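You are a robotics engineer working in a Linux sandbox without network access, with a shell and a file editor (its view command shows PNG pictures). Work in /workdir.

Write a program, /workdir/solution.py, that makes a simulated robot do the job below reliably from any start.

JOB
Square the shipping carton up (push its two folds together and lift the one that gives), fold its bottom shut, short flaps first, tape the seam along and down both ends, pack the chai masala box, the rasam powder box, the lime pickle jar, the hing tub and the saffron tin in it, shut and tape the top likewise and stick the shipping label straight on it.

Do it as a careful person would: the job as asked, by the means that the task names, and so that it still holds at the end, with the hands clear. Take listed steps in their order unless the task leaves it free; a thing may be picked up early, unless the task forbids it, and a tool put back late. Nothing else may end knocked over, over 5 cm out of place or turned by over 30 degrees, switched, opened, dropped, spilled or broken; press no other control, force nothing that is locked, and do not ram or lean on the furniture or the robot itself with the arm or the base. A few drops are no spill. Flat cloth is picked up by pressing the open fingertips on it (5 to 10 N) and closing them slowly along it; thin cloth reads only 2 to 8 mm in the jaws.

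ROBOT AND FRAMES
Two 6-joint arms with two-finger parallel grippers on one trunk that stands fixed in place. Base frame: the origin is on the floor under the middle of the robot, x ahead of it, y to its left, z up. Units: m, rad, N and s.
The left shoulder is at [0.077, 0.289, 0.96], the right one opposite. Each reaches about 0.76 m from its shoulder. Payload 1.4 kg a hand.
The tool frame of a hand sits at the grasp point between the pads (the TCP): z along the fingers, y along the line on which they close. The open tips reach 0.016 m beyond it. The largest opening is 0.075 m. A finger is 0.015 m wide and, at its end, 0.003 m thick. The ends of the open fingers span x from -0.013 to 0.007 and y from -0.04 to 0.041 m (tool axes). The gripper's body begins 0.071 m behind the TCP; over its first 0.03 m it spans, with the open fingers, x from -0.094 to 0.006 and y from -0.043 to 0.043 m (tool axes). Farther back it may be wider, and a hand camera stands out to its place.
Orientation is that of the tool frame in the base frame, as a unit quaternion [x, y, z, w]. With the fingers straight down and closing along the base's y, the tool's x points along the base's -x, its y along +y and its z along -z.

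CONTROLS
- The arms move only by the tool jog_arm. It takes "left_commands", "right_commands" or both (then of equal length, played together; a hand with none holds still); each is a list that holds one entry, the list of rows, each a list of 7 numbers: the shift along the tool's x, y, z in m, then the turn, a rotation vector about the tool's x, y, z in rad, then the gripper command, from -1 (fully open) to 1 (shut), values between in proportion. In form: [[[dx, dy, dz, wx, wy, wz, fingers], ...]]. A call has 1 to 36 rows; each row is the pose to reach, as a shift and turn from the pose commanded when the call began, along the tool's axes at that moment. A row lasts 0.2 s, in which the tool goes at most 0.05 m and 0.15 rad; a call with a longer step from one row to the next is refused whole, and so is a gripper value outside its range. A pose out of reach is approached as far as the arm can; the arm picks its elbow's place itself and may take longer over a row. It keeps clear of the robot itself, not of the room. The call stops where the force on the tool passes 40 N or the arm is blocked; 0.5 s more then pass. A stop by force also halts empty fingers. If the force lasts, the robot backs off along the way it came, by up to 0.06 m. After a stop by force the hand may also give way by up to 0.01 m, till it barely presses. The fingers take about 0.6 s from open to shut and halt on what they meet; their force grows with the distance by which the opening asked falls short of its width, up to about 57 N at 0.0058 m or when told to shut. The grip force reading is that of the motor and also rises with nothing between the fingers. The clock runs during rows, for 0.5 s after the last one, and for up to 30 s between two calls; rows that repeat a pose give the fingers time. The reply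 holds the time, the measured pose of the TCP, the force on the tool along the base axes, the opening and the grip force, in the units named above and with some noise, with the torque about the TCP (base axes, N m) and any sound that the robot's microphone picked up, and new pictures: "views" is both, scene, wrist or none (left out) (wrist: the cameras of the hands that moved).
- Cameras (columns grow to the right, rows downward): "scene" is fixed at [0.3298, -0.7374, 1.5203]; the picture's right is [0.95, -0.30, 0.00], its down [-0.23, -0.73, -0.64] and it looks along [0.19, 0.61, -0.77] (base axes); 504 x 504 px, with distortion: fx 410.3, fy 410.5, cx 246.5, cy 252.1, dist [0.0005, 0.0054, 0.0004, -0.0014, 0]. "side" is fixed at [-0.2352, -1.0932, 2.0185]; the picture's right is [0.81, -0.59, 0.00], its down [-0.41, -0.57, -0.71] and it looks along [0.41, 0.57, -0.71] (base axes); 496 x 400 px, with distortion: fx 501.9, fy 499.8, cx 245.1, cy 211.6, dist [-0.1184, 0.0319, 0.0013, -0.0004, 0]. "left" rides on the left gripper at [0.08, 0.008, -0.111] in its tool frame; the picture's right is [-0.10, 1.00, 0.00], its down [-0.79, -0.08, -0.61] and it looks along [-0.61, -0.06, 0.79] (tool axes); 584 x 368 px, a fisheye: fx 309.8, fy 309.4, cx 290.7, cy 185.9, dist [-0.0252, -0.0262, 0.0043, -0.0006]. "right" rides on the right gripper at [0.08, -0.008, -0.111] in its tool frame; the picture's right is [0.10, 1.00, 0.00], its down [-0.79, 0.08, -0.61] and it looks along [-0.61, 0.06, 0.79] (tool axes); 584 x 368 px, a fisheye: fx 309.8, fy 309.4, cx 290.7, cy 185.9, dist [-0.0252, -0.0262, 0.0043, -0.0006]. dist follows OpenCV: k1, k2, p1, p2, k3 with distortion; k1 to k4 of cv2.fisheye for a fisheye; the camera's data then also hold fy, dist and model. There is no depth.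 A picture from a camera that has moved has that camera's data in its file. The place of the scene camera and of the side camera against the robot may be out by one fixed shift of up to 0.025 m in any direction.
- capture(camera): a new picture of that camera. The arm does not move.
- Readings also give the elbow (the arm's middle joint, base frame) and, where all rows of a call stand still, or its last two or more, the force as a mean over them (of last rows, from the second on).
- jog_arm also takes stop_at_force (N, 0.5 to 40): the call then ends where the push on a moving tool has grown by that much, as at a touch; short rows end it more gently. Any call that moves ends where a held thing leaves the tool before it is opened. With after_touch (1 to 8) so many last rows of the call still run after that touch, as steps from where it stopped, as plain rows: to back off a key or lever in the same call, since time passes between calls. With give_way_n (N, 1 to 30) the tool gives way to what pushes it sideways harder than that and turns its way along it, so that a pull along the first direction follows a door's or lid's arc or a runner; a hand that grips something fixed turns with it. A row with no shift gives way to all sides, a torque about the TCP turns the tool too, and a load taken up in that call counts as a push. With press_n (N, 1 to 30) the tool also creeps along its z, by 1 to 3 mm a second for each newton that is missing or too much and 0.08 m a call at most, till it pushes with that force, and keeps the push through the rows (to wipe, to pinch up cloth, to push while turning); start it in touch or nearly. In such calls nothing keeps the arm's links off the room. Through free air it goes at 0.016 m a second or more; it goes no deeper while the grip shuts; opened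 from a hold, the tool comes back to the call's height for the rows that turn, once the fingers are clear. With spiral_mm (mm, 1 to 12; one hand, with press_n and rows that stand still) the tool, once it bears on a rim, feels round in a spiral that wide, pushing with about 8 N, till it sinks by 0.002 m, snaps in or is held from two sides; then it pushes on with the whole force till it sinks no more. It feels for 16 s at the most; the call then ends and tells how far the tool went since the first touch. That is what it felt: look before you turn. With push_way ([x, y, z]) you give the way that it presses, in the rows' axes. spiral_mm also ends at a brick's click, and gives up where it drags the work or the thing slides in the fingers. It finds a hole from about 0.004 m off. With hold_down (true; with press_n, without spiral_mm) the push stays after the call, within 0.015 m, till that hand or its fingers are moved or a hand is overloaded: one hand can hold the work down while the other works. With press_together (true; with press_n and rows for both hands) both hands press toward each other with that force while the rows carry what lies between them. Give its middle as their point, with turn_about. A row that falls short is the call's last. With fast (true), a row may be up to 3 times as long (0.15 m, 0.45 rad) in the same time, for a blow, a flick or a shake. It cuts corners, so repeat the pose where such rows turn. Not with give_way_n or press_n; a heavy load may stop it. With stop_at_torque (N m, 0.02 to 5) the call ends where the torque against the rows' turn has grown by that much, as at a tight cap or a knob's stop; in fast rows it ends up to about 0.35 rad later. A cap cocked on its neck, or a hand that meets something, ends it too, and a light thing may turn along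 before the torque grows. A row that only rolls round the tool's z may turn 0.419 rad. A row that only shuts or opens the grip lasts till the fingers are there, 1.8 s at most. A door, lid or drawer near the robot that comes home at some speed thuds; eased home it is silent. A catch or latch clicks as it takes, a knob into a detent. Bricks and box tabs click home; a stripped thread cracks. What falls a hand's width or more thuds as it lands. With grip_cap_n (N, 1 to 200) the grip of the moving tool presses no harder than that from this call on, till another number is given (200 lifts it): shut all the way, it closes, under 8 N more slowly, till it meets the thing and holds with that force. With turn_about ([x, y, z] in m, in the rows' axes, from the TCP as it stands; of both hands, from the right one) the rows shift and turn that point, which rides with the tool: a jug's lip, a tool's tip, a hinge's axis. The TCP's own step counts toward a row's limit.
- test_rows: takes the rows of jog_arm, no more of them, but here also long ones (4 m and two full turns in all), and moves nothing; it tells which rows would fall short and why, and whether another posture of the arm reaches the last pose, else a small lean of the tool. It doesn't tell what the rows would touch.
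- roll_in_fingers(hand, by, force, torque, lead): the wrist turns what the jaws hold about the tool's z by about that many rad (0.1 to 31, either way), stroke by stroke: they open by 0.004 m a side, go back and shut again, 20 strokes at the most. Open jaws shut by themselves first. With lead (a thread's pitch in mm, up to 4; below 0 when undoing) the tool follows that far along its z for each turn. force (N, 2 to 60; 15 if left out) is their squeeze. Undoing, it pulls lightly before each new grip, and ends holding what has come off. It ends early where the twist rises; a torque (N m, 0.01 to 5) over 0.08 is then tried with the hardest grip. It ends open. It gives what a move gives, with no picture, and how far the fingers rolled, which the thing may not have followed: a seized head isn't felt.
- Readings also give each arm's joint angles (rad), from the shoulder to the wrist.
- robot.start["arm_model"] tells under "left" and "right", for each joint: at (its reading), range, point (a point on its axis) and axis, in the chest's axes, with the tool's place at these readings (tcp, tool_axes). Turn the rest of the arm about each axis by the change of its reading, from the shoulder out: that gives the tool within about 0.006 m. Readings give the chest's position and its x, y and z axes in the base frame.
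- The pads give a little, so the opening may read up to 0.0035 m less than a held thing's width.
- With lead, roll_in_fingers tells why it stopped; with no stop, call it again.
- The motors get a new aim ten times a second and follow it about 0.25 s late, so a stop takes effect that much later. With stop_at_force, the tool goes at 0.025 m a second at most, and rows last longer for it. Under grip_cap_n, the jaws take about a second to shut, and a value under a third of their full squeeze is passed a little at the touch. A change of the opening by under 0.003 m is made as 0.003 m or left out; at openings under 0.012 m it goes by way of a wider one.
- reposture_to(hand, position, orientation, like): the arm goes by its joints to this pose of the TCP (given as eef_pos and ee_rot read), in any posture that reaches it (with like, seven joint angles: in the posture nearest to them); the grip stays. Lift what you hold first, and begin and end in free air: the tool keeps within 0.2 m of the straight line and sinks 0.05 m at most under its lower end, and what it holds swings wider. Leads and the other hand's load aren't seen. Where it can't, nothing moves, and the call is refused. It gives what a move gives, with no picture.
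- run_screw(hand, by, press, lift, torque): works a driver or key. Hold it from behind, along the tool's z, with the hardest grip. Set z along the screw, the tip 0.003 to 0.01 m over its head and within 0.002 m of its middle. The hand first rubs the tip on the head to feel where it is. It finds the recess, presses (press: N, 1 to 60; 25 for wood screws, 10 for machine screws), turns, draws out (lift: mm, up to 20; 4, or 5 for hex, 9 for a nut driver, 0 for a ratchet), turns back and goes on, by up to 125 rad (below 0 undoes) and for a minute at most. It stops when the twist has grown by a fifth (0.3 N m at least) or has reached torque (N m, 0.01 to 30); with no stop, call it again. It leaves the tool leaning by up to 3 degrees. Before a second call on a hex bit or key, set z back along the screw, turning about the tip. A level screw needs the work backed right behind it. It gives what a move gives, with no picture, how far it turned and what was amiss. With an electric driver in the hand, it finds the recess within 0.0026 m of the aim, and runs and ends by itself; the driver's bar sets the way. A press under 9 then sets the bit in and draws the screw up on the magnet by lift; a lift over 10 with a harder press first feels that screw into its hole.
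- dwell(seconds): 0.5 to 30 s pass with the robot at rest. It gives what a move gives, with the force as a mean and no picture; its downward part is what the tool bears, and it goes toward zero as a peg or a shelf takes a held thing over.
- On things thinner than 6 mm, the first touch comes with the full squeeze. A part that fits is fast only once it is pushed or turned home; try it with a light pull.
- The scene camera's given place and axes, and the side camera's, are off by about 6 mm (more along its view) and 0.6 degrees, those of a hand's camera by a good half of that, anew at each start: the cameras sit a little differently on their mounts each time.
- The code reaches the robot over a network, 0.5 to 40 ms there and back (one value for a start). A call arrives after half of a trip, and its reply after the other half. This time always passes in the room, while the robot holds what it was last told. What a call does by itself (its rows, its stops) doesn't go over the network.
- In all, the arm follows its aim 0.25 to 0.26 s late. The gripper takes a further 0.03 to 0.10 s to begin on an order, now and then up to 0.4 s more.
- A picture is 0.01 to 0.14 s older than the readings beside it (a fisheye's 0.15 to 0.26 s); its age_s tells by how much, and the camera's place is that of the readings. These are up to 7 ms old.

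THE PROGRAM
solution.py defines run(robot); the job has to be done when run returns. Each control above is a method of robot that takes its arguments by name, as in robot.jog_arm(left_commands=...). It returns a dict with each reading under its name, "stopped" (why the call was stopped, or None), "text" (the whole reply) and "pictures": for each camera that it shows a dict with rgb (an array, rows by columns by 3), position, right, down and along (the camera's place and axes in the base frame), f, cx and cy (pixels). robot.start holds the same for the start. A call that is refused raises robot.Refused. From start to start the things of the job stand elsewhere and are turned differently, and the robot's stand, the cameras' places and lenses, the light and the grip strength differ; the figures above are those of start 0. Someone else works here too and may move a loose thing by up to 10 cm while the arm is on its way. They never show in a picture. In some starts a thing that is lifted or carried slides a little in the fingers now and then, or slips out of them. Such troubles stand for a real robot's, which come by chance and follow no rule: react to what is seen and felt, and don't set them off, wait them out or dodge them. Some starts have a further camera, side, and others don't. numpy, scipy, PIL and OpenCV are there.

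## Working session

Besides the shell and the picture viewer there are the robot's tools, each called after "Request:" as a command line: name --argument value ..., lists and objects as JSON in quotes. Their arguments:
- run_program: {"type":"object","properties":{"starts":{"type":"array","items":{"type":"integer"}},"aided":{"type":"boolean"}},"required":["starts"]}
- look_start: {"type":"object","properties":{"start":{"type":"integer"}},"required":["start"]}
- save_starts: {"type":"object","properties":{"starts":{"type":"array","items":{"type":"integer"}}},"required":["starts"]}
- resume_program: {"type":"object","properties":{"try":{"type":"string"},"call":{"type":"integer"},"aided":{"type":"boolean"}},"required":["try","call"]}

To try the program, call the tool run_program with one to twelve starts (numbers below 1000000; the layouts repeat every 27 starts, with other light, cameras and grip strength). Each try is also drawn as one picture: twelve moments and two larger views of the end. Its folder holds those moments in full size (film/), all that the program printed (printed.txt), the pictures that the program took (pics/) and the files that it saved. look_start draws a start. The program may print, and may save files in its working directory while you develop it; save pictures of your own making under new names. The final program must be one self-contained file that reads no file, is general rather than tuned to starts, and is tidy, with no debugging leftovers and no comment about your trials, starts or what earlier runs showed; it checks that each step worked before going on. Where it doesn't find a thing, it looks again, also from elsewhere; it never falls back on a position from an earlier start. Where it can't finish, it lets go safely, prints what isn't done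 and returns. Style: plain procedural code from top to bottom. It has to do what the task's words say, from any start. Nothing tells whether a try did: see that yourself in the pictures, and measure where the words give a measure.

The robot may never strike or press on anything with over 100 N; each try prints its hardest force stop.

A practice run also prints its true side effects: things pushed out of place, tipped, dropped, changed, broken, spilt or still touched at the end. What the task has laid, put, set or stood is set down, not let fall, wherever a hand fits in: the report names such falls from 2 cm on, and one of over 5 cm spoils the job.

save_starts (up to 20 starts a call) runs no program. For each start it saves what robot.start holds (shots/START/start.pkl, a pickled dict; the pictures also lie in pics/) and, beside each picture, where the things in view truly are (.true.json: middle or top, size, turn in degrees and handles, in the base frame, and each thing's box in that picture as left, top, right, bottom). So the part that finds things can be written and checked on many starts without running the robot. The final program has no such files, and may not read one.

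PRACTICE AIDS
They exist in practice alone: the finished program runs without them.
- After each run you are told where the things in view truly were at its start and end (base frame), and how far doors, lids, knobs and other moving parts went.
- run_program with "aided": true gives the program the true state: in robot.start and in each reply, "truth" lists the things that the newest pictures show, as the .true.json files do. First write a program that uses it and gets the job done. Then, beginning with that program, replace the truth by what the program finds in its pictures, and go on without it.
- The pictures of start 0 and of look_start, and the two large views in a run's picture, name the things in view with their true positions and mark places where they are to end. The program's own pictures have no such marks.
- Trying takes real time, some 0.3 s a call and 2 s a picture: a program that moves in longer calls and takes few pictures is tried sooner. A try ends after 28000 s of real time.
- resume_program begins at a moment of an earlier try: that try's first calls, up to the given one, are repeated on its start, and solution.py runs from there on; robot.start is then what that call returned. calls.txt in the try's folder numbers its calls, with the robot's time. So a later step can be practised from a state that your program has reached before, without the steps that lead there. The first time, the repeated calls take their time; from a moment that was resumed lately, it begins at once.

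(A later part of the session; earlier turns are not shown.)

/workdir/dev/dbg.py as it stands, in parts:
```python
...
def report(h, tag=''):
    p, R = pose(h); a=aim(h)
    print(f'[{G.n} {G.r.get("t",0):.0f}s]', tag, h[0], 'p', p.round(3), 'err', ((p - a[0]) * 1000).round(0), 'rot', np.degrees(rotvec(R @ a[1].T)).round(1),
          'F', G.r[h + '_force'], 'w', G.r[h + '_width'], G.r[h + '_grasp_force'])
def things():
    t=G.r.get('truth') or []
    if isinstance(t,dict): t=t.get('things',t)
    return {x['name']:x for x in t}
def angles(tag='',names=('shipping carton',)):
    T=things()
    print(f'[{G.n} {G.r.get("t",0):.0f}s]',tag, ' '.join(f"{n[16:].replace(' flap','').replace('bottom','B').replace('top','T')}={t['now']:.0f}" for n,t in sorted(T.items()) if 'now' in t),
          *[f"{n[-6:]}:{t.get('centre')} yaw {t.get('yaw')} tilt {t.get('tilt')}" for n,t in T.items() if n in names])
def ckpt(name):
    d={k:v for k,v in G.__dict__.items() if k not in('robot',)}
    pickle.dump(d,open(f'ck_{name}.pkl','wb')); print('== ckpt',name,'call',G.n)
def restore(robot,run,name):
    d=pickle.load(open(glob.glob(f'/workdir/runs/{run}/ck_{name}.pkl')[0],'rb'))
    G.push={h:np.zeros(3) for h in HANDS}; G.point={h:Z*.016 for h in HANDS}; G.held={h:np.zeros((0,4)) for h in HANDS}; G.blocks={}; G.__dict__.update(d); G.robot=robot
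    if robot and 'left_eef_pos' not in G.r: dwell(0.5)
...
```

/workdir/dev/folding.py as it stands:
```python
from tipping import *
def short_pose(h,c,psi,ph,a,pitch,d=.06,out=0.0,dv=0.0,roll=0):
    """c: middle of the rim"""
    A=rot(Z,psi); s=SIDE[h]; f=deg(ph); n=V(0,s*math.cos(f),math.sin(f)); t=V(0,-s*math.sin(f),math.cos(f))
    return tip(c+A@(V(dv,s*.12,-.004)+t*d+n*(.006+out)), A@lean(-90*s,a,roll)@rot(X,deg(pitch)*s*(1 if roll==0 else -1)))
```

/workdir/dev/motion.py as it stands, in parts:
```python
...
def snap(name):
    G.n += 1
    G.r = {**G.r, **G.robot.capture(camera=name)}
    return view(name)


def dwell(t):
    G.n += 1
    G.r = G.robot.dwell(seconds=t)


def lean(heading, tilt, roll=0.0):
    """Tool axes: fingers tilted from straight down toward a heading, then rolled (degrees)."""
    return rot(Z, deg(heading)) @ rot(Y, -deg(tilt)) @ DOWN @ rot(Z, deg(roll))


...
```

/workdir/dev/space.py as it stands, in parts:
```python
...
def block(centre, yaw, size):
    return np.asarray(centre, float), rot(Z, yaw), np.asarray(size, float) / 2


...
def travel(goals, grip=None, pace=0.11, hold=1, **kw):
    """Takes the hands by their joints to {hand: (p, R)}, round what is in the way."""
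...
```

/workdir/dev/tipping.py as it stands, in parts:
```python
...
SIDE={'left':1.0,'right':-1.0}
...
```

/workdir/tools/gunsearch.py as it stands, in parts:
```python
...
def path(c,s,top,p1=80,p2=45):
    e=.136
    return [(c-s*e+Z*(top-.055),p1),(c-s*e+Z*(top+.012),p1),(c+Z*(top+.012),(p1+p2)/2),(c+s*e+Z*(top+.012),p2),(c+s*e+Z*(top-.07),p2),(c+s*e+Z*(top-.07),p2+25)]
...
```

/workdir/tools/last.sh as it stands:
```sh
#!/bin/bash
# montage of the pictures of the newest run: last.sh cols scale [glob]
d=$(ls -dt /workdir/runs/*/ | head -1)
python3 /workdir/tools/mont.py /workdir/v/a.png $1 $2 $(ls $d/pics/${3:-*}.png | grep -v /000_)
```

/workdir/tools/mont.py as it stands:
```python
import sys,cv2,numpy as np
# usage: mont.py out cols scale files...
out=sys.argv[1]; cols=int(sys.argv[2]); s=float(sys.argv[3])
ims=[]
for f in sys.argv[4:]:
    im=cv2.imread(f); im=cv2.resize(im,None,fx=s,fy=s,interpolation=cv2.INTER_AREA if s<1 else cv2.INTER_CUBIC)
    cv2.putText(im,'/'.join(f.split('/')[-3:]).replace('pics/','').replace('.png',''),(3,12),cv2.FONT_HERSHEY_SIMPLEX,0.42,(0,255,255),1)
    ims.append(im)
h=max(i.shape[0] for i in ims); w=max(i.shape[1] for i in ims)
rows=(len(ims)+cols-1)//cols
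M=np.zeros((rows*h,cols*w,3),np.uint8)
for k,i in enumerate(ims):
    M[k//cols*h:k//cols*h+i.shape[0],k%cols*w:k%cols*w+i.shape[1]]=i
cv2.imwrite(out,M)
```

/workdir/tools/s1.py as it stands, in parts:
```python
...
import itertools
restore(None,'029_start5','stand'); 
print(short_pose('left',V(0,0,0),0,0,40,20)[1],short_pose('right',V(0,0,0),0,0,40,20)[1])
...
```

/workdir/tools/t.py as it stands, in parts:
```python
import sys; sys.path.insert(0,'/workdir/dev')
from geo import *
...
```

View /workdir/v/a.png

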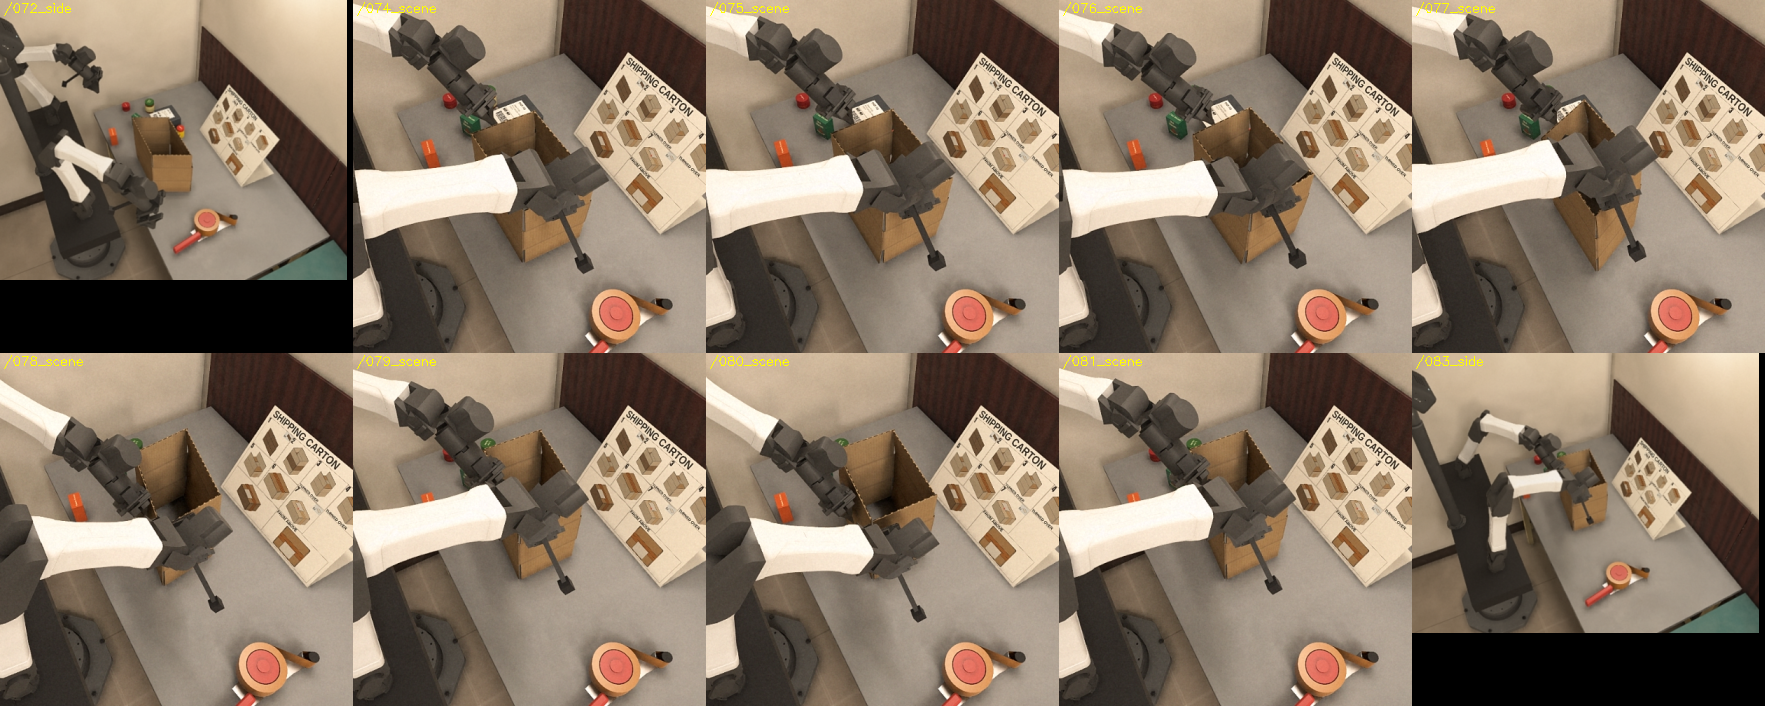

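```bash
cd /workdir
cat >> dev/folding.py <<'EOF'
def long_pose(h,c,psi,side,ph,a,pitch,d=.06,out=0.0,du=0.0,roll=0):
    """side +1: far flap. out>0: outer face, <0: inner face"""
    A=rot(Z,psi); s=SIDE[h]; f=deg(ph); n=V(side*math.cos(f),0,math.sin(f)); t=V(-side*math.sin(f),0,math.cos(f))
    return tip(c+A@(V(side*.085,du,0)+t*d+n*out), A@lean(-90*s,a,roll)@rot(X,deg(pitch)*s*(1 if roll==0 else -1)))
def both(L,**kw): go({h:[s[h] for s in L] for h in HANDS},**kw)
EOF
cat > solution.py <<'EOF'
import sys; sys.path.insert(0, '/workdir/dev')
from folding import *
def run(robot):
    restore(robot,'029_start5','stand')
    c=V(.468,-.163,.927); psi=deg(-2)
    G.blocks['carton']=block((.468,-.163,.876),psi,(.17,.31,.272))
    sp=lambda ph,d,o:{'left':long_pose('left',c,psi,1,ph,45,-20,d,-o),'right':long_pose('right',c,psi,-1,ph,32,-15,d,-o-.008)}
    travel(sp(0,.12,.03),grip=1.0)
    both([sp(0,.06,.03),sp(0,.06,.005),sp(-15,.06,.005),sp(-32,.06,.005)],step=.012,views='scene'); angles('spread')
    for h in HANDS: report(h)
    both([sp(0,.06,.025),sp(0,.13,.025)],step=.015,views='scene'); angles('free')
    T=things(); l,r=(V(*T[f'shipping carton {n} wall']['centre']) for n in HANDS); c=(l+r)/2+Z*.051; psi=math.atan2((l-r)[1],(l-r)[0])-math.pi/2
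    G.blocks['carton']=block(c-Z*.051,psi,(.2,.28,.272))
    at=lambda ph,**k:{h:short_pose(h,c,psi,ph,38,-20,dv=-.02*SIDE[h],**k) for h in HANDS}
    def run(L,**kw): both(L,step=.012,views='scene',**kw)
    travel(at(0,out=.05),grip=1.0); ckpt('spread')
    run([at(0),at(15),at(30)]); angles('30')
    run([at(45),at(60)]); angles('60')
    run([at(75),at(90)]); angles('90')
    for h in HANDS: report(h)
    run([at(90,out=.06)]); angles('free')
    run([at(60),at(90),at(105),at(120)]); angles('120')
    for h in HANDS: report(h)
    run([at(105),at(90),at(90,out=.06)]); angles('free')
    run([at(60),at(90),at(105),at(120),at(135,d=.055)]); angles('135')
    run([at(105),at(90),at(90,out=.06)]); angles('free')
    dwell(5); snap('side'); angles('free')
    ckpt('short')
EOF
```

```text
(no output)
```

Request:
resume_program --try "029_start5" --call 48 --aided true

```text
start 5: the program ran to its end; ended at 187 s after 14 calls; force stops 0; side effects: none; picture: runs/031_start5/film.png
truly, at the start (base frame, m): shipping carton middle [0.478, -0.105, 0.742], turned -90.0 degrees; chai masala box middle [0.479, 0.19, 0.777], turned -68.0 degrees; shipping carton inside top [0.433, -0.105, 0.828], turned -90.0 degrees; rasam powder box middle [0.333, 0.112, 0.777], turned 81.0 degrees; lime pickle jar middle [0.588, 0.282, 0.775], turned -138.0 degrees; hing tub middle [0.658, 0.027, 0.771], turned -71.0 degrees; saffron tin middle [0.469, 0.352, 0.758], turned 96.0 degrees; shipping label middle [0.603, 0.14, 0.815], turned -90.0 degrees; shipping carton left bottom flap middle [0.388, -0.07, 0.749], turned to 0.0 degrees (shut 90.0, open 0.0); shipping carton front bottom flap middle [0.384, -0.105, 0.742], turned to 0.0 degrees (shut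 90.0, open 0.0); shipping carton left wall middle [0.478, -0.07, 0.749], turned to 2.0 degrees (shut 90.0, open 0.0); shipping carton back bottom flap middle [0.384, -0.275, 0.752], turned to 0.0 degrees (shut 90.0, open 0.0); shipping carton right bottom flap middle [0.388, -0.31, 0.745], turned to -0.0 degrees (shut 90.0, open 0.0); shipping carton back wall middle [0.478, -0.275, 0.752], turned to 178.0 degrees (shut 90.0, open 0.0); label feeder middle [0.629, 0.14, 0.777], turned -90.0 degrees; shipping carton left top flap middle [0.568, -0.07, 0.749], turned to 0.0 degrees (shut 90.0, open 0.0)
truly, at the end (base frame, m): shipping carton middle [0.397, -0.054, 0.876], turned -98.0 degrees; chai masala box middle [0.479, 0.19, 0.777], turned -68.0 degrees; rasam powder box middle [0.322, 0.137, 0.777], turned 82.0 degrees; lime pickle jar middle [0.588, 0.282, 0.775], turned -138.0 degrees; hing tub middle [0.658, 0.027, 0.771], turned -71.0 degrees; saffron tin middle [0.469, 0.352, 0.758], turned 96.0 degrees; shipping label middle [0.603, 0.14, 0.815], turned -90.0 degrees; shipping carton right bottom flap middle [0.463, -0.196, 0.966], turned to 1.5 degrees (shut 90.0, open 0.0); shipping carton front bottom flap middle [0.397, -0.054, 0.97], turned to 0.0 degrees (shut 90.0, open 0.0); shipping carton right wall middle [0.463, -0.197, 0.876], turned to 83.2 degrees (shut 90.0, open 0.0); shipping carton back bottom flap middle [0.561, -0.098, 0.97], turned to 4.9 degrees (shut 90.0, open 0.0); shipping carton left bottom flap middle [0.498, 0.043, 0.966], turned to 1.5 degrees (shut 90.0, open 0.0); shipping carton right top flap middle [0.463, -0.197, 0.787], turned to 0.5 degrees (shut 90.0, open 0.0); shipping carton back wall middle [0.565, -0.099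, 0.876], turned to 96.8 degrees (shut 90.0, open 0.0); shipping carton left wall middle [0.499, 0.044, 0.876], turned to 83.2 degrees (shut 90.0, open 0.0); shipping carton front top flap middle [0.397, -0.054, 0.783], turned to -0.4 degrees (shut 90.0, open 0.0)
truly, parts that move: shipping carton left bottom flap turns from 90 (shut) to 0 (open) degrees: 0 at the start, -1 to 2.5 on the way, 1.5 at the end; shipping carton front bottom flap turns from 90 (shut) to 0 (open) degrees: 0 at the start, -1.4 to 0.7 on the way, 0 at the end; shipping carton left wall turns from 90 (shut) to 0 (open) degrees: 2 at the start, 2 to 83.2 on the way, 83.2 at the end; shipping carton back bottom flap turns from 90 (shut) to 0 (open) degrees: 0 at the start, 0 to 7.8 on the way, 4.9 at the end; shipping carton right bottom flap turns from 90 (shut) to 0 (open) degrees: -0 at the start, -1.4 to 1.5 on the way, 1.5 at the end; shipping carton back wall turns from 90 (shut) to 0 (open) degrees: 178 at the start, 96.8 to 178 on the way, 96.8 at the end; shipping carton left top flap turns from 90 (shut) to 0 (open) degrees: 0 at the start, -0.6 to 0 on the way, -0.6 at the end; shipping carton right wall turns from 90 (shut) to 0 (open) degrees: 66.3 at the start, 66.3 to 83.2 on the way, 83.2 at the end
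t T=-1 left wall=80 right B=-1 right wall=80 carton:[0.367, -0.124, 0.876] yaw -104.0 tilt 90
[50 158s]  l p [ 0.535 -0.098  0.985] err [ 1. 24. 16.] rot [-0.7  1.6  4.2] F [6.4, -5.7, 3.2] w 0.0 45.2
[50 158s]  r p [ 0.371 -0.167  1.003] err [13.  0.  5.] rot [-0.2 -3.1 -0.1] F [3.9, -0.7, 3.1] w 0.0 42.5
   !! reach left 0 -0.22 [ 0.74  1.13  0.24  0.97  1.28 -0.6 ] [ 0.5229 -0.1543  0.9976]
   !! reach left 1 -0.556 [ 0.74  1.02  0.24  1.08  1.28 -0.6 ] [ 0.5229 -0.1543  1.0676]
[51 160s] free back B=5 back wall=100 front B=-1 left B=-1 left T=-1 left wall=80 right B=-1 right wall=80 carton:[0.367, -0.124, 0.876] yaw -104.0 tilt 90
== ckpt spread call 52
[53 167s] 30 back B=5 back wall=100 front B=-1 left B=-1 left wall=80 right B=1 right T=0 right wall=80 carton:[0.374, -0.097, 0.876] yaw -102.0 tilt 90
[54 168s] 60 back B=5 back wall=100 front B=-1 left B=-1 left wall=80 right B=1 right T=0 right wall=80 carton:[0.381, -0.074, 0.876] yaw -101.0 tilt 90
[55 169s] 90 back B=5 back wall=102 front B=-1 left B=-1 left wall=78 right B=1 right T=0 right wall=78 carton:[0.39, -0.054, 0.876] yaw -101.0 tilt 90
[55 169s]  l p [ 0.445 -0.07   0.995] err [ 6. 15. 54.] rot [-3.2 -2.2  5.5] F [-0.2, 0.4, 2.8] w 0.0 45.5
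[55 169s]  r p [ 0.455 -0.234  0.948] err [12. -4.  7.] rot [-0.8 -2.1 -0.5] F [-0.3, -2.0, 3.4] w 0.0 42.6
[56 171s] free back B=5 back wall=102 front B=-1 left B=-1 left wall=78 right B=1 right T=0 right wall=78 carton:[0.39, -0.053, 0.876] yaw -101.0 tilt 90
[57 174s] 120 back B=5 back wall=100 front B=-1 left B=2 left wall=80 right B=2 right T=0 right wall=80 carton:[0.401, -0.054, 0.876] yaw -100.0 tilt 90
[57 174s]  l p [ 0.458 -0.07   0.988] err [18. 10. 78.] rot [-5.4 -5.8  6.8] F [0.5, -1.5, 12.4] w 0.0 45.2
[57 174s]  r p [ 0.463 -0.236  0.93 ] err [21. -2. 20.] rot [ 0.6 -4.9 -0.6] F [1.0, -1.1, 5.7] w 0.0 42.3
[58 176s] free back B=5 back wall=99 front B=-1 left B=1 left wall=81 right B=2 right T=0 right wall=81 carton:[0.396, -0.053, 0.876] yaw -100.0 tilt 90
[59 179s] 135 back B=5 back wall=99 front B=0 left B=2 left wall=81 right B=2 right T=0 right wall=81 carton:[0.402, -0.054, 0.876] yaw -100.0 tilt 90
[60 181s] free back B=5 back wall=97 front B=0 left B=2 left wall=83 right B=2 right T=0 right wall=83 carton:[0.397, -0.054, 0.876] yaw -98.0 tilt 90
[62 187s] free back B=5 back wall=97 front B=0 front T=-0 left B=2 left wall=83 right B=2 right T=0 right wall=83 carton:[0.397, -0.054, 0.876] yaw -98.0 tilt 90
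== ckpt short call 62
```

```bash
cd /workdir; tools/last.sh 5 0.7
```

```text
(no output)
```

View /workdir/v/a.png

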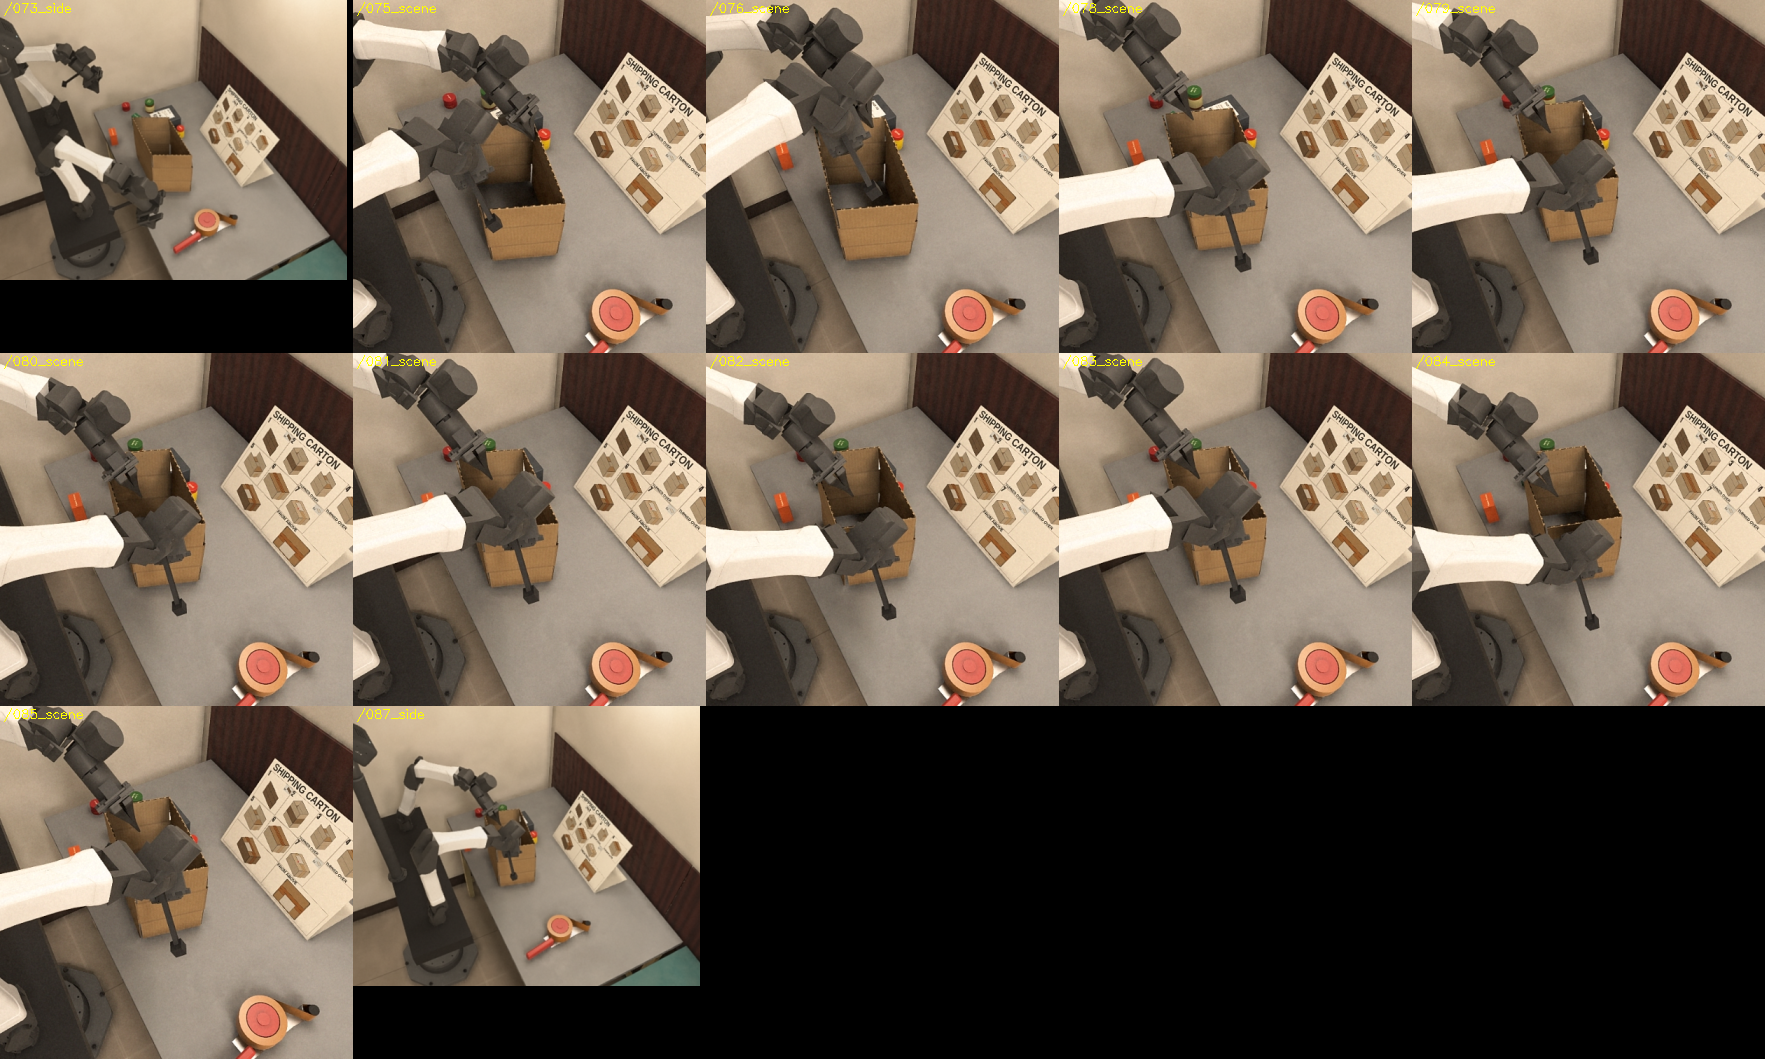

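```bash
cd /workdir; ls; ls dev tools runs | head -100
```

```text
cmd
dev
exp1.py
pics
runs
shots
solution.py
start0
tools
v
dev:
__pycache__
calib.py
dbg.py
folding.py
geo.py
gunlib.py
motion.py
space.py
tipping.py
vision.py

runs:
003_start0
004_start0
004_start1
005_start0
005_start1
006_start0
007_start5
008_start5
009_start5
010_start0
010_start1
010_start5
011_start5
012_start5
013_start5
014_start5
015_start5
016_start5
017_start5
018_start5
019_start5
020_start5
021_start5
022_start5
023_start5
024_start5
025_start5
026_start5
027_start5
028_start5
029_start5
030_start5
031_start5

tools:
design.py
drawballs.py
earsearch.py
errmodel.py
gunsearch.py
last.sh
mont.py
ortho.py
p.sh
plan.py
pnp.py
s1.py
t.py
test_adj.py
test_flat.py
tipsearch.py
up.py
```

```bash
cd /workdir; cat dev/geo.py dev/motion.py
```

```text
import math
import numpy as np
import cv2
from scipy.spatial.transform import Rotation as Rot

np.set_printoptions(precision=4, suppress=True, linewidth=160)
X, Y, Z = np.eye(3)
deg = math.radians


def V(*a):
    return np.array(a, float)


def unit(v):
    v = np.asarray(v, float)
    return v / np.linalg.norm(v)


def turned(v):
    return cv2.Rodrigues(np.asarray(v, float))[0]


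def rot(axis, angle):
    return turned(unit(axis) * angle)


def rotvec(R):
    return Rot.from_matrix(R).as_rotvec()


def frame(z, y=None, x=None):
    z = unit(z)
    if y is None:
        y = np.cross(z, x)
    y = unit(y - z * (z @ y))
    return np.column_stack([np.cross(y, z), y, z])


DOWN = frame(-Z, Y)
LIM = np.array([[-2.583, 3.019], [-1.535, 2.059], [0.035, 3.054], [-1.535, 1.535], [0.035, 3.106], [-2.059, 2.059]])


def ik(hand, p, R):
    s = 1.0 if hand == 'right' else -1.0
    w = p + R @ V(-0.044, 0, -0.1663) - V(0.06, -0.3 * s, 0.96)
    a = math.atan2(w[1], w[0])
    L = rot(Z, -a) @ R
    yaw = math.asin(max(-1, min(1, L[1, 2])))
    pitch = math.atan2(-L[2, 2], L[0, 2])
    if pitch < -math.pi / 2:
        pitch += 2 * math.pi
    M = (rot(Y, pitch) @ rot(Z, yaw)).T @ L
    roll = math.atan2(M[2, 1], M[1, 1])
    r = math.hypot(w[0], w[1]) - 0.02 - 0.074 * math.cos(pitch)
    h = w[2] + 0.074 * math.sin(pitch)
    l1, l2, d = 0.264, 0.25224, math.hypot(r, h)
    c = (d * d - l1 * l1 - l2 * l2) / (2 * l1 * l2)
    e = math.acos(max(-1, min(1, c)))
    q2 = math.atan2(r, h) - math.atan2(l2 * math.sin(e), l1 + l2 * math.cos(e))
    q3 = e + 0.24017
    q4 = pitch - q2 - (q3 - math.pi / 2)
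    q = V(s * a, q2, q3, q4, math.pi / 2 - s * yaw, s * roll)
    margin = min((q - LIM[:, 0]).min(), (LIM[:, 1] - q).min(), e if c < 1 else (l1 + l2 - d) * 10)
    return q, margin


def fk(hand, q, jac=False):
    s = 1.0 if hand == 'right' else -1.0
    p, R = V(0.06, -0.3 * s, 0.96), np.eye(3)
    pts, axes = [], []
    for off, ax, a in ((V(0, 0, 0), s * Z, q[0]), (V(0.02, 0, 0), Y, q[1]), (V(0, 0, 0.264), Y, q[2] - math.pi / 2),
                       (V(0.245, 0, 0.06), Y, q[3]), (V(0.074, 0, 0), -s * Z, q[4] - math.pi / 2), (V(0, 0, 0), s * X, q[5])):
        p = p + R @ off
        pts.append(p)
        axes.append(R @ ax)
        R = R @ rot(ax, a)
    p, R = p + R @ V(0.1663, 0, -0.044), R @ np.column_stack([-Z, Y, X])
    if jac:
        return p, R, np.hstack([np.cross(axes, p - np.array(pts)), axes]).T, pts
    return p, R




def cam_of(pic):
    """Camera record: place, axes (columns right, down, along) and lens."""
    A = np.column_stack([pic['right'], pic['down'], pic['along']]).astype(float)
    u, _, vt = np.linalg.svd(A)
    return dict(p=np.array(pic['position'], float), R=u @ vt, f=V(pic['f'], pic.get('fy', pic['f'])), c=V(pic['cx'], pic['cy']),
                k=np.array(pic.get('dist', [0] * 5), float), fish=pic.get('model') == 'fisheye', rgb=pic.get('rgb'))


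def project(cam, P):
    Q = (np.asarray(P, float) - cam['p']) @ cam['R']
    k = cam['k']
    if cam['fish']:
        r = np.hypot(Q[..., 0], Q[..., 1]) + 1e-12
        t = np.arctan2(r, Q[..., 2])
        u = np.minimum(t, 1.45) ** 2
        xy = Q[..., :2] * (t * (1 + u * (k[0] + u * (k[1] + u * (k[2] + u * k[3])))) / r)[..., None]
    else:
        w = np.maximum(Q[..., 2], 1e-3)
        x, y = Q[..., 0] / w, Q[..., 1] / w
        u = np.minimum(x * x + y * y, 1.5)
        g = 1 + u * (k[0] + u * (k[1] + u * k[4]))
        xy = np.stack([x * g + 2 * k[2] * x * y + k[3] * (u + 2 * x * x), y * g + k[2] * (u + 2 * y * y) + 2 * k[3] * x * y], -1)
    return xy * cam['f'] + cam['c']


def rays(cam, px):
    xy = (np.asarray(px, float) - cam['c']) / cam['f']
    k = cam['k']
    if cam['fish']:
        r = np.hypot(xy[..., 0], xy[..., 1]) + 1e-12
        t = r.copy()
        for _ in range(8):
            u = np.minimum(t, 1.45) ** 2
            t = r / (1 + u * (k[0] + u * (k[1] + u * (k[2] + u * k[3]))))
        d = np.concatenate([xy * (np.sin(t) / r)[..., None], np.cos(t)[..., None]], -1)
    else:
        x, y = xy[..., 0], xy[..., 1]
        for _ in range(8):
            u = x * x + y * y
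            g = 1 + u * (k[0] + u * (k[1] + u * k[4]))
            x, y = (xy[..., 0] - 2 * k[2] * x * y - k[3] * (u + 2 * x * x)) / g, (xy[..., 1] - k[2] * (u + 2 * y * y) - 2 * k[3] * x * y) / g
        d = np.stack([x, y, np.ones_like(x)], -1)
        d /= np.linalg.norm(d, axis=-1, keepdims=True)
    return d @ cam['R'].T


def on_plane(cam, px, z):
    d = rays(cam, px)
    return cam['p'] + d * ((z - cam['p'][2]) / d[..., 2])[..., None]
from geo import *

HANDS = ('left', 'right')
SLACK = V(0.007, 0.019, 0.017, 0.018, 0.018, 0.014)
STIFF = V(80, 80, 80, 10, 10, 10)
BACKLASH = V(0.003, 0.0015, 0.0005, 0.0015, 0.003, 0.004)
# One arm's unknowns: joint offsets (6), sag (4), shift and turn of its root (6), shift and turn of its camera (6).
ARM_MEAN = np.r_[np.zeros(6), 0.008, 0.0, 0.012, 0.012, np.zeros(12)]
ARM_SPREAD = np.r_[0.012, 0.015, 0.02, 0.04, 0.04, 0.03, 0.008, 0.015, 0.01, 0.01, [0.008] * 3, [0.01] * 3, [0.003] * 3, [0.007] * 3]


class State:
    pass


G = State()


def begin(robot):
    G.robot, G.r, G.n = robot, robot.start, 0
    G.cmd, G.q, G.way, G.bias, G.grip, G.arm, G.load, G.mount, G.fixed, G.cast, G.push, G.point, G.held, G.blocks = ({} for _ in range(14))
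    for h in HANDS:
        G.arm[h], G.load[h], G.grip[h], G.way[h] = ARM_MEAN.copy(), None, -1.0, np.zeros(6)
        G.point[h], G.held[h] = Z * 0.016, np.zeros((0, 4))
        cam, (p, R) = cam_of(G.r['pictures'][h]), read_pose(h)
        G.mount[h] = (R.T @ (cam['p'] - p), R.T @ cam['R'])
        resync(h)


def read_pose(h):
    return np.array(G.r[h + '_eef_pos'], float), Rot.from_quat(G.r[h + '_ee_rot']).as_matrix()


def weight(h, q):
    """Rough torques of the arm's own weight on its joints."""
    p, R, J, _ = fk(h, q, True)
    F = -Z * 11.8
    t = J.T @ np.r_[F, np.cross(R @ V(-0.04, 0, -0.12), F)]
    upper, fore = 0.264 * math.sin(q[1]), 0.176 * math.sin(q[1] + q[2] - 0.24)
    return V(0, (t[1] + 19.1 * upper + 12.8 * fore) / 8, (t[2] + 12.8 * fore) / 4, t[3], t[4], 0)


def unseen(h, q, way, arm):
    """What the joints truly stand beyond their readings: offsets, sag and backlash."""
    return arm[:6] + np.r_[0, arm[6:10], 0] * weight(h, q) - BACKLASH * way


def root(h):
    return V(0.06, 0.3 if h == 'left' else -0.3, 0.96)


def place_of(h, q, arm=None):
    arm = G.arm[h] if arm is None else arm
    p, R = fk(h, q)
    B = turned(arm[13:16])
    return root(h) + B @ (p - root(h)) + arm[10:13], B @ R


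def solve(h, p, R):
    B = turned(G.arm[h][13:16])
    return ik(h, root(h) + B.T @ (p - G.arm[h][10:13] - root(h)), B.T @ R)


def joints(h):
    q = ik(h, *read_pose(h))[0]
    return q + unseen(h, q, G.way[h], G.arm[h])


def pose(h):
    return place_of(h, joints(h))


def aim(h):
    return place_of(h, G.q[h])


def resync(h):
    G.cmd[h], G.q[h], G.way[h], G.bias[h], G.push[h] = read_pose(h), joints(h), np.zeros(6), np.zeros(6), np.zeros(3)


def eye(h, p, R, arm=None):
    """Place and axes of a hand's camera when the tool stands at p, R."""
    arm = G.arm[h] if arm is None else arm
    return p + R @ (G.mount[h][0] + arm[16:19]), R @ turned(arm[19:22]) @ G.mount[h][1]


def view(name):
    """The newest picture of a camera, with its calibrated place."""
    cam = cam_of(G.r['pictures'][name])
    if name in HANDS:
        cam['p'], cam['R'] = eye(name, *pose(name))
        cam['q'], cam['way'] = ik(name, *read_pose(name))[0], G.way[name]
    elif name in G.fixed:
        cam['p'], cam['R'] = G.fixed[name]
    cam['name'] = name
    return cam


def sag(h, q, push):
    """How far the joints' aims must lead to bear the load and to push with the fingertips."""
    p, R, J, _ = fk(h, q, True)
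    wrench = np.r_[push, np.cross(R @ G.point[h], push)]
    if G.load[h]:
        F = Z * G.load[h][0] * 9.81
        wrench += np.r_[F, np.cross(R @ G.load[h][1], F)]
    return J.T @ wrench / STIFF


def between(a, b, t):
    return a[0] + (b[0] - a[0]) * t, a[1] @ turned(rotvec(a[1].T @ b[1]) * t)


def span(a, b, step, turn):
    return max(1, math.ceil(np.linalg.norm(b[0] - a[0]) / step - 1e-6), math.ceil(np.linalg.norm(rotvec(a[1].T @ b[1])) / turn - 1e-6))


def go(ways, step=0.035, turn=0.12, **kw):
    """ways: {hand: [(p, R[, grip]), ...]}; the hands pass their way points together."""
    last = {h: (*aim(h), G.grip[h]) for h in ways}
    track = {h: [] for h in ways}
    for i in range(max(len(w) for w in ways.values())):
        nxt = {}
        for h, w in ways.items():
            e = w[min(i, len(w) - 1)]
            nxt[h] = (np.asarray(e[0], float), e[1], e[2] if len(e) > 2 else last[h][2])
        n = max(span(last[h], nxt[h], step, turn) for h in ways)
        for h in ways:
            for k in range(1, n + 1):
                q, m = solve(h, *between(last[h], nxt[h], k / n))
                if m < 0.03 and k == n:
                    print('   !! reach', h, i, round(m, 3), q.round(2), nxt[h][0])
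                track[h].append((q, nxt[h][2]))
        last = nxt
    return drive(track, **kw)


def drive(track, push=None, **kw):
    """Plays joint tracks, with the aims led by the joints' friction and the load's sag."""
    steps, prev = [], dict(G.cmd)
    way, q0 = dict(G.way), dict(G.q)
    count, before = len(next(iter(track.values()))), dict(G.push)
    G.push.update({h: np.asarray(f, float) for h, f in (push or {}).items()})
    for i in range(count):
        now = {}
        for h in track:
            q, g = track[h][i]
            way[h] = np.clip(way[h] + (q - q0[h]) / 0.004, -1, 1)
            q0[h] = q
            qc = q - unseen(h, q, way[h], G.arm[h]) + SLACK * way[h] + G.bias[h] + sag(h, q, before[h] + (G.push[h] - before[h]) * (i + 1) / count)
            qc = np.clip(qc, LIM[:, 0] + V(0.01, 0.01, 0.26, 0.01, 0.03, 0.01), LIM[:, 1] - V(0.01, 0.01, 0.01, 0.01, 0.03, 0.01))
            now[h] = (fk(h, qc), g, q, way[h])
        n = max(span(prev[h], now[h][0], 0.048, 0.145) for h in track)
        for k in range(1, n + 1):
            steps.append({h: (between(prev[h], now[h][0], k / n), *now[h][1:]) for h in track})
        prev = {h: now[h][0] for h in track}
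    views = kw.pop('views', None)
    for i in range(0, len(steps), 36):
        part, args = steps[i:i + 36], {}
        for h in track:
            p0, R0 = G.cmd[h]
            args[h + '_commands'] = [[[*map(float, R0.T @ (s[h][0][0] - p0)), *map(float, rotvec(R0.T @ s[h][0][1])), float(s[h][1])] for s in part]]
        if views and i + 36 >= len(steps):
            args['views'] = views
        G.r = G.robot.jog_arm(**args, **kw)
        G.n += 1
        for h in track:
            G.cmd[h], G.grip[h], G.q[h], G.way[h] = part[-1][h]
        if G.r['stopped'] or 'out of reach' in G.r['text']:
            print('   stopped:', G.r['stopped'], [l for l in G.r['text'].split('\n') if 'out of reach' in l])
            if G.r['stopped']:
                for h in track:
                    resync(h)
                break
        known = ('stops so far', 't:', 'left_', 'right_', 'chest', 'left joints', 'right joints')
        extra = [l for l in G.r['text'].split('\n') if not l.startswith(known)]
        if extra:
            print('   note', G.n, extra)
    return G.r


def settle(*hands, tries=2, tol=0.002):
    """Nudges the joints until the readings agree with the aims."""
    for _ in range(tries):
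        track = {}
        for h in hands:
            e = G.q[h] - joints(h)
            a, b = aim(h), pose(h)
            if np.linalg.norm(a[0] - b[0]) < tol and np.abs(e).max() < 0.012:
                continue
            big = np.abs(e) > V(0.0015, 0.0015, 0.002, 0.003, 0.004, 0.008)
            same = big & (np.sign(e) == np.sign(G.way[h]))
            G.bias[h] = G.bias[h] + np.where(same, e, 0.5 * e * big)
            G.way[h] = np.where(big & ~same, np.sign(e), G.way[h])
            track[h] = [(G.q[h], G.grip[h])] * 2
        if not track:
            break
        drive(track)


def move(h, p=None, R=None, g=None, **kw):
    a = aim(h)
    return go({h: [(a[0] if p is None else p, a[1] if R is None else R, G.grip[h] if g is None else g)]}, **kw)


def shift(h, d, **kw):
    return move(h, aim(h)[0] + np.asarray(d, float), **kw)


def fingers(h, g, **kw):
    return drive({h: [(G.q[h], g)] * 2}, **kw)


def bear(push, rows=3, **kw):
    """Stays in place while the hands' pushes change to {hand: force}."""
    return drive({h: [(G.q[h], G.grip[h])] * rows for h in push}, push, **kw)


def snap(name):
    G.n += 1
    G.r = {**G.r, **G.robot.capture(camera=name)}
    return view(name)


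def dwell(t):
    G.n += 1
    G.r = G.robot.dwell(seconds=t)


def lean(heading, tilt, roll=0.0):
    """Tool axes: fingers tilted from straight down toward a heading, then rolled (degrees)."""
    return rot(Z, deg(heading)) @ rot(Y, -deg(tilt)) @ DOWN @ rot(Z, deg(roll))


def heading(h, p):
    return math.degrees(math.atan2(p[1] - (0.3 if h == 'left' else -0.3), p[0] - 0.06))


def tip(p, R, *g):
    return (np.asarray(p, float) - R[:, 2] * 0.016, R, *g)


def swing(goals, grip=None, rate=0.11, hold=0, **kw):
    """Goes by the joints to {hand: (p, R)}."""
    end = {h: solve(h, *g[:2])[0] for h, g in goals.items()}
    n = 1 + int(max(np.abs(end[h] - G.q[h]).max() for h in end) / rate)
    return drive({h: [(G.q[h] + (end[h] - G.q[h]) * min(1, i / n), G.grip[h] if grip is None else grip) for i in range(1, n + hold + 1)] for h in end}, **kw)
```

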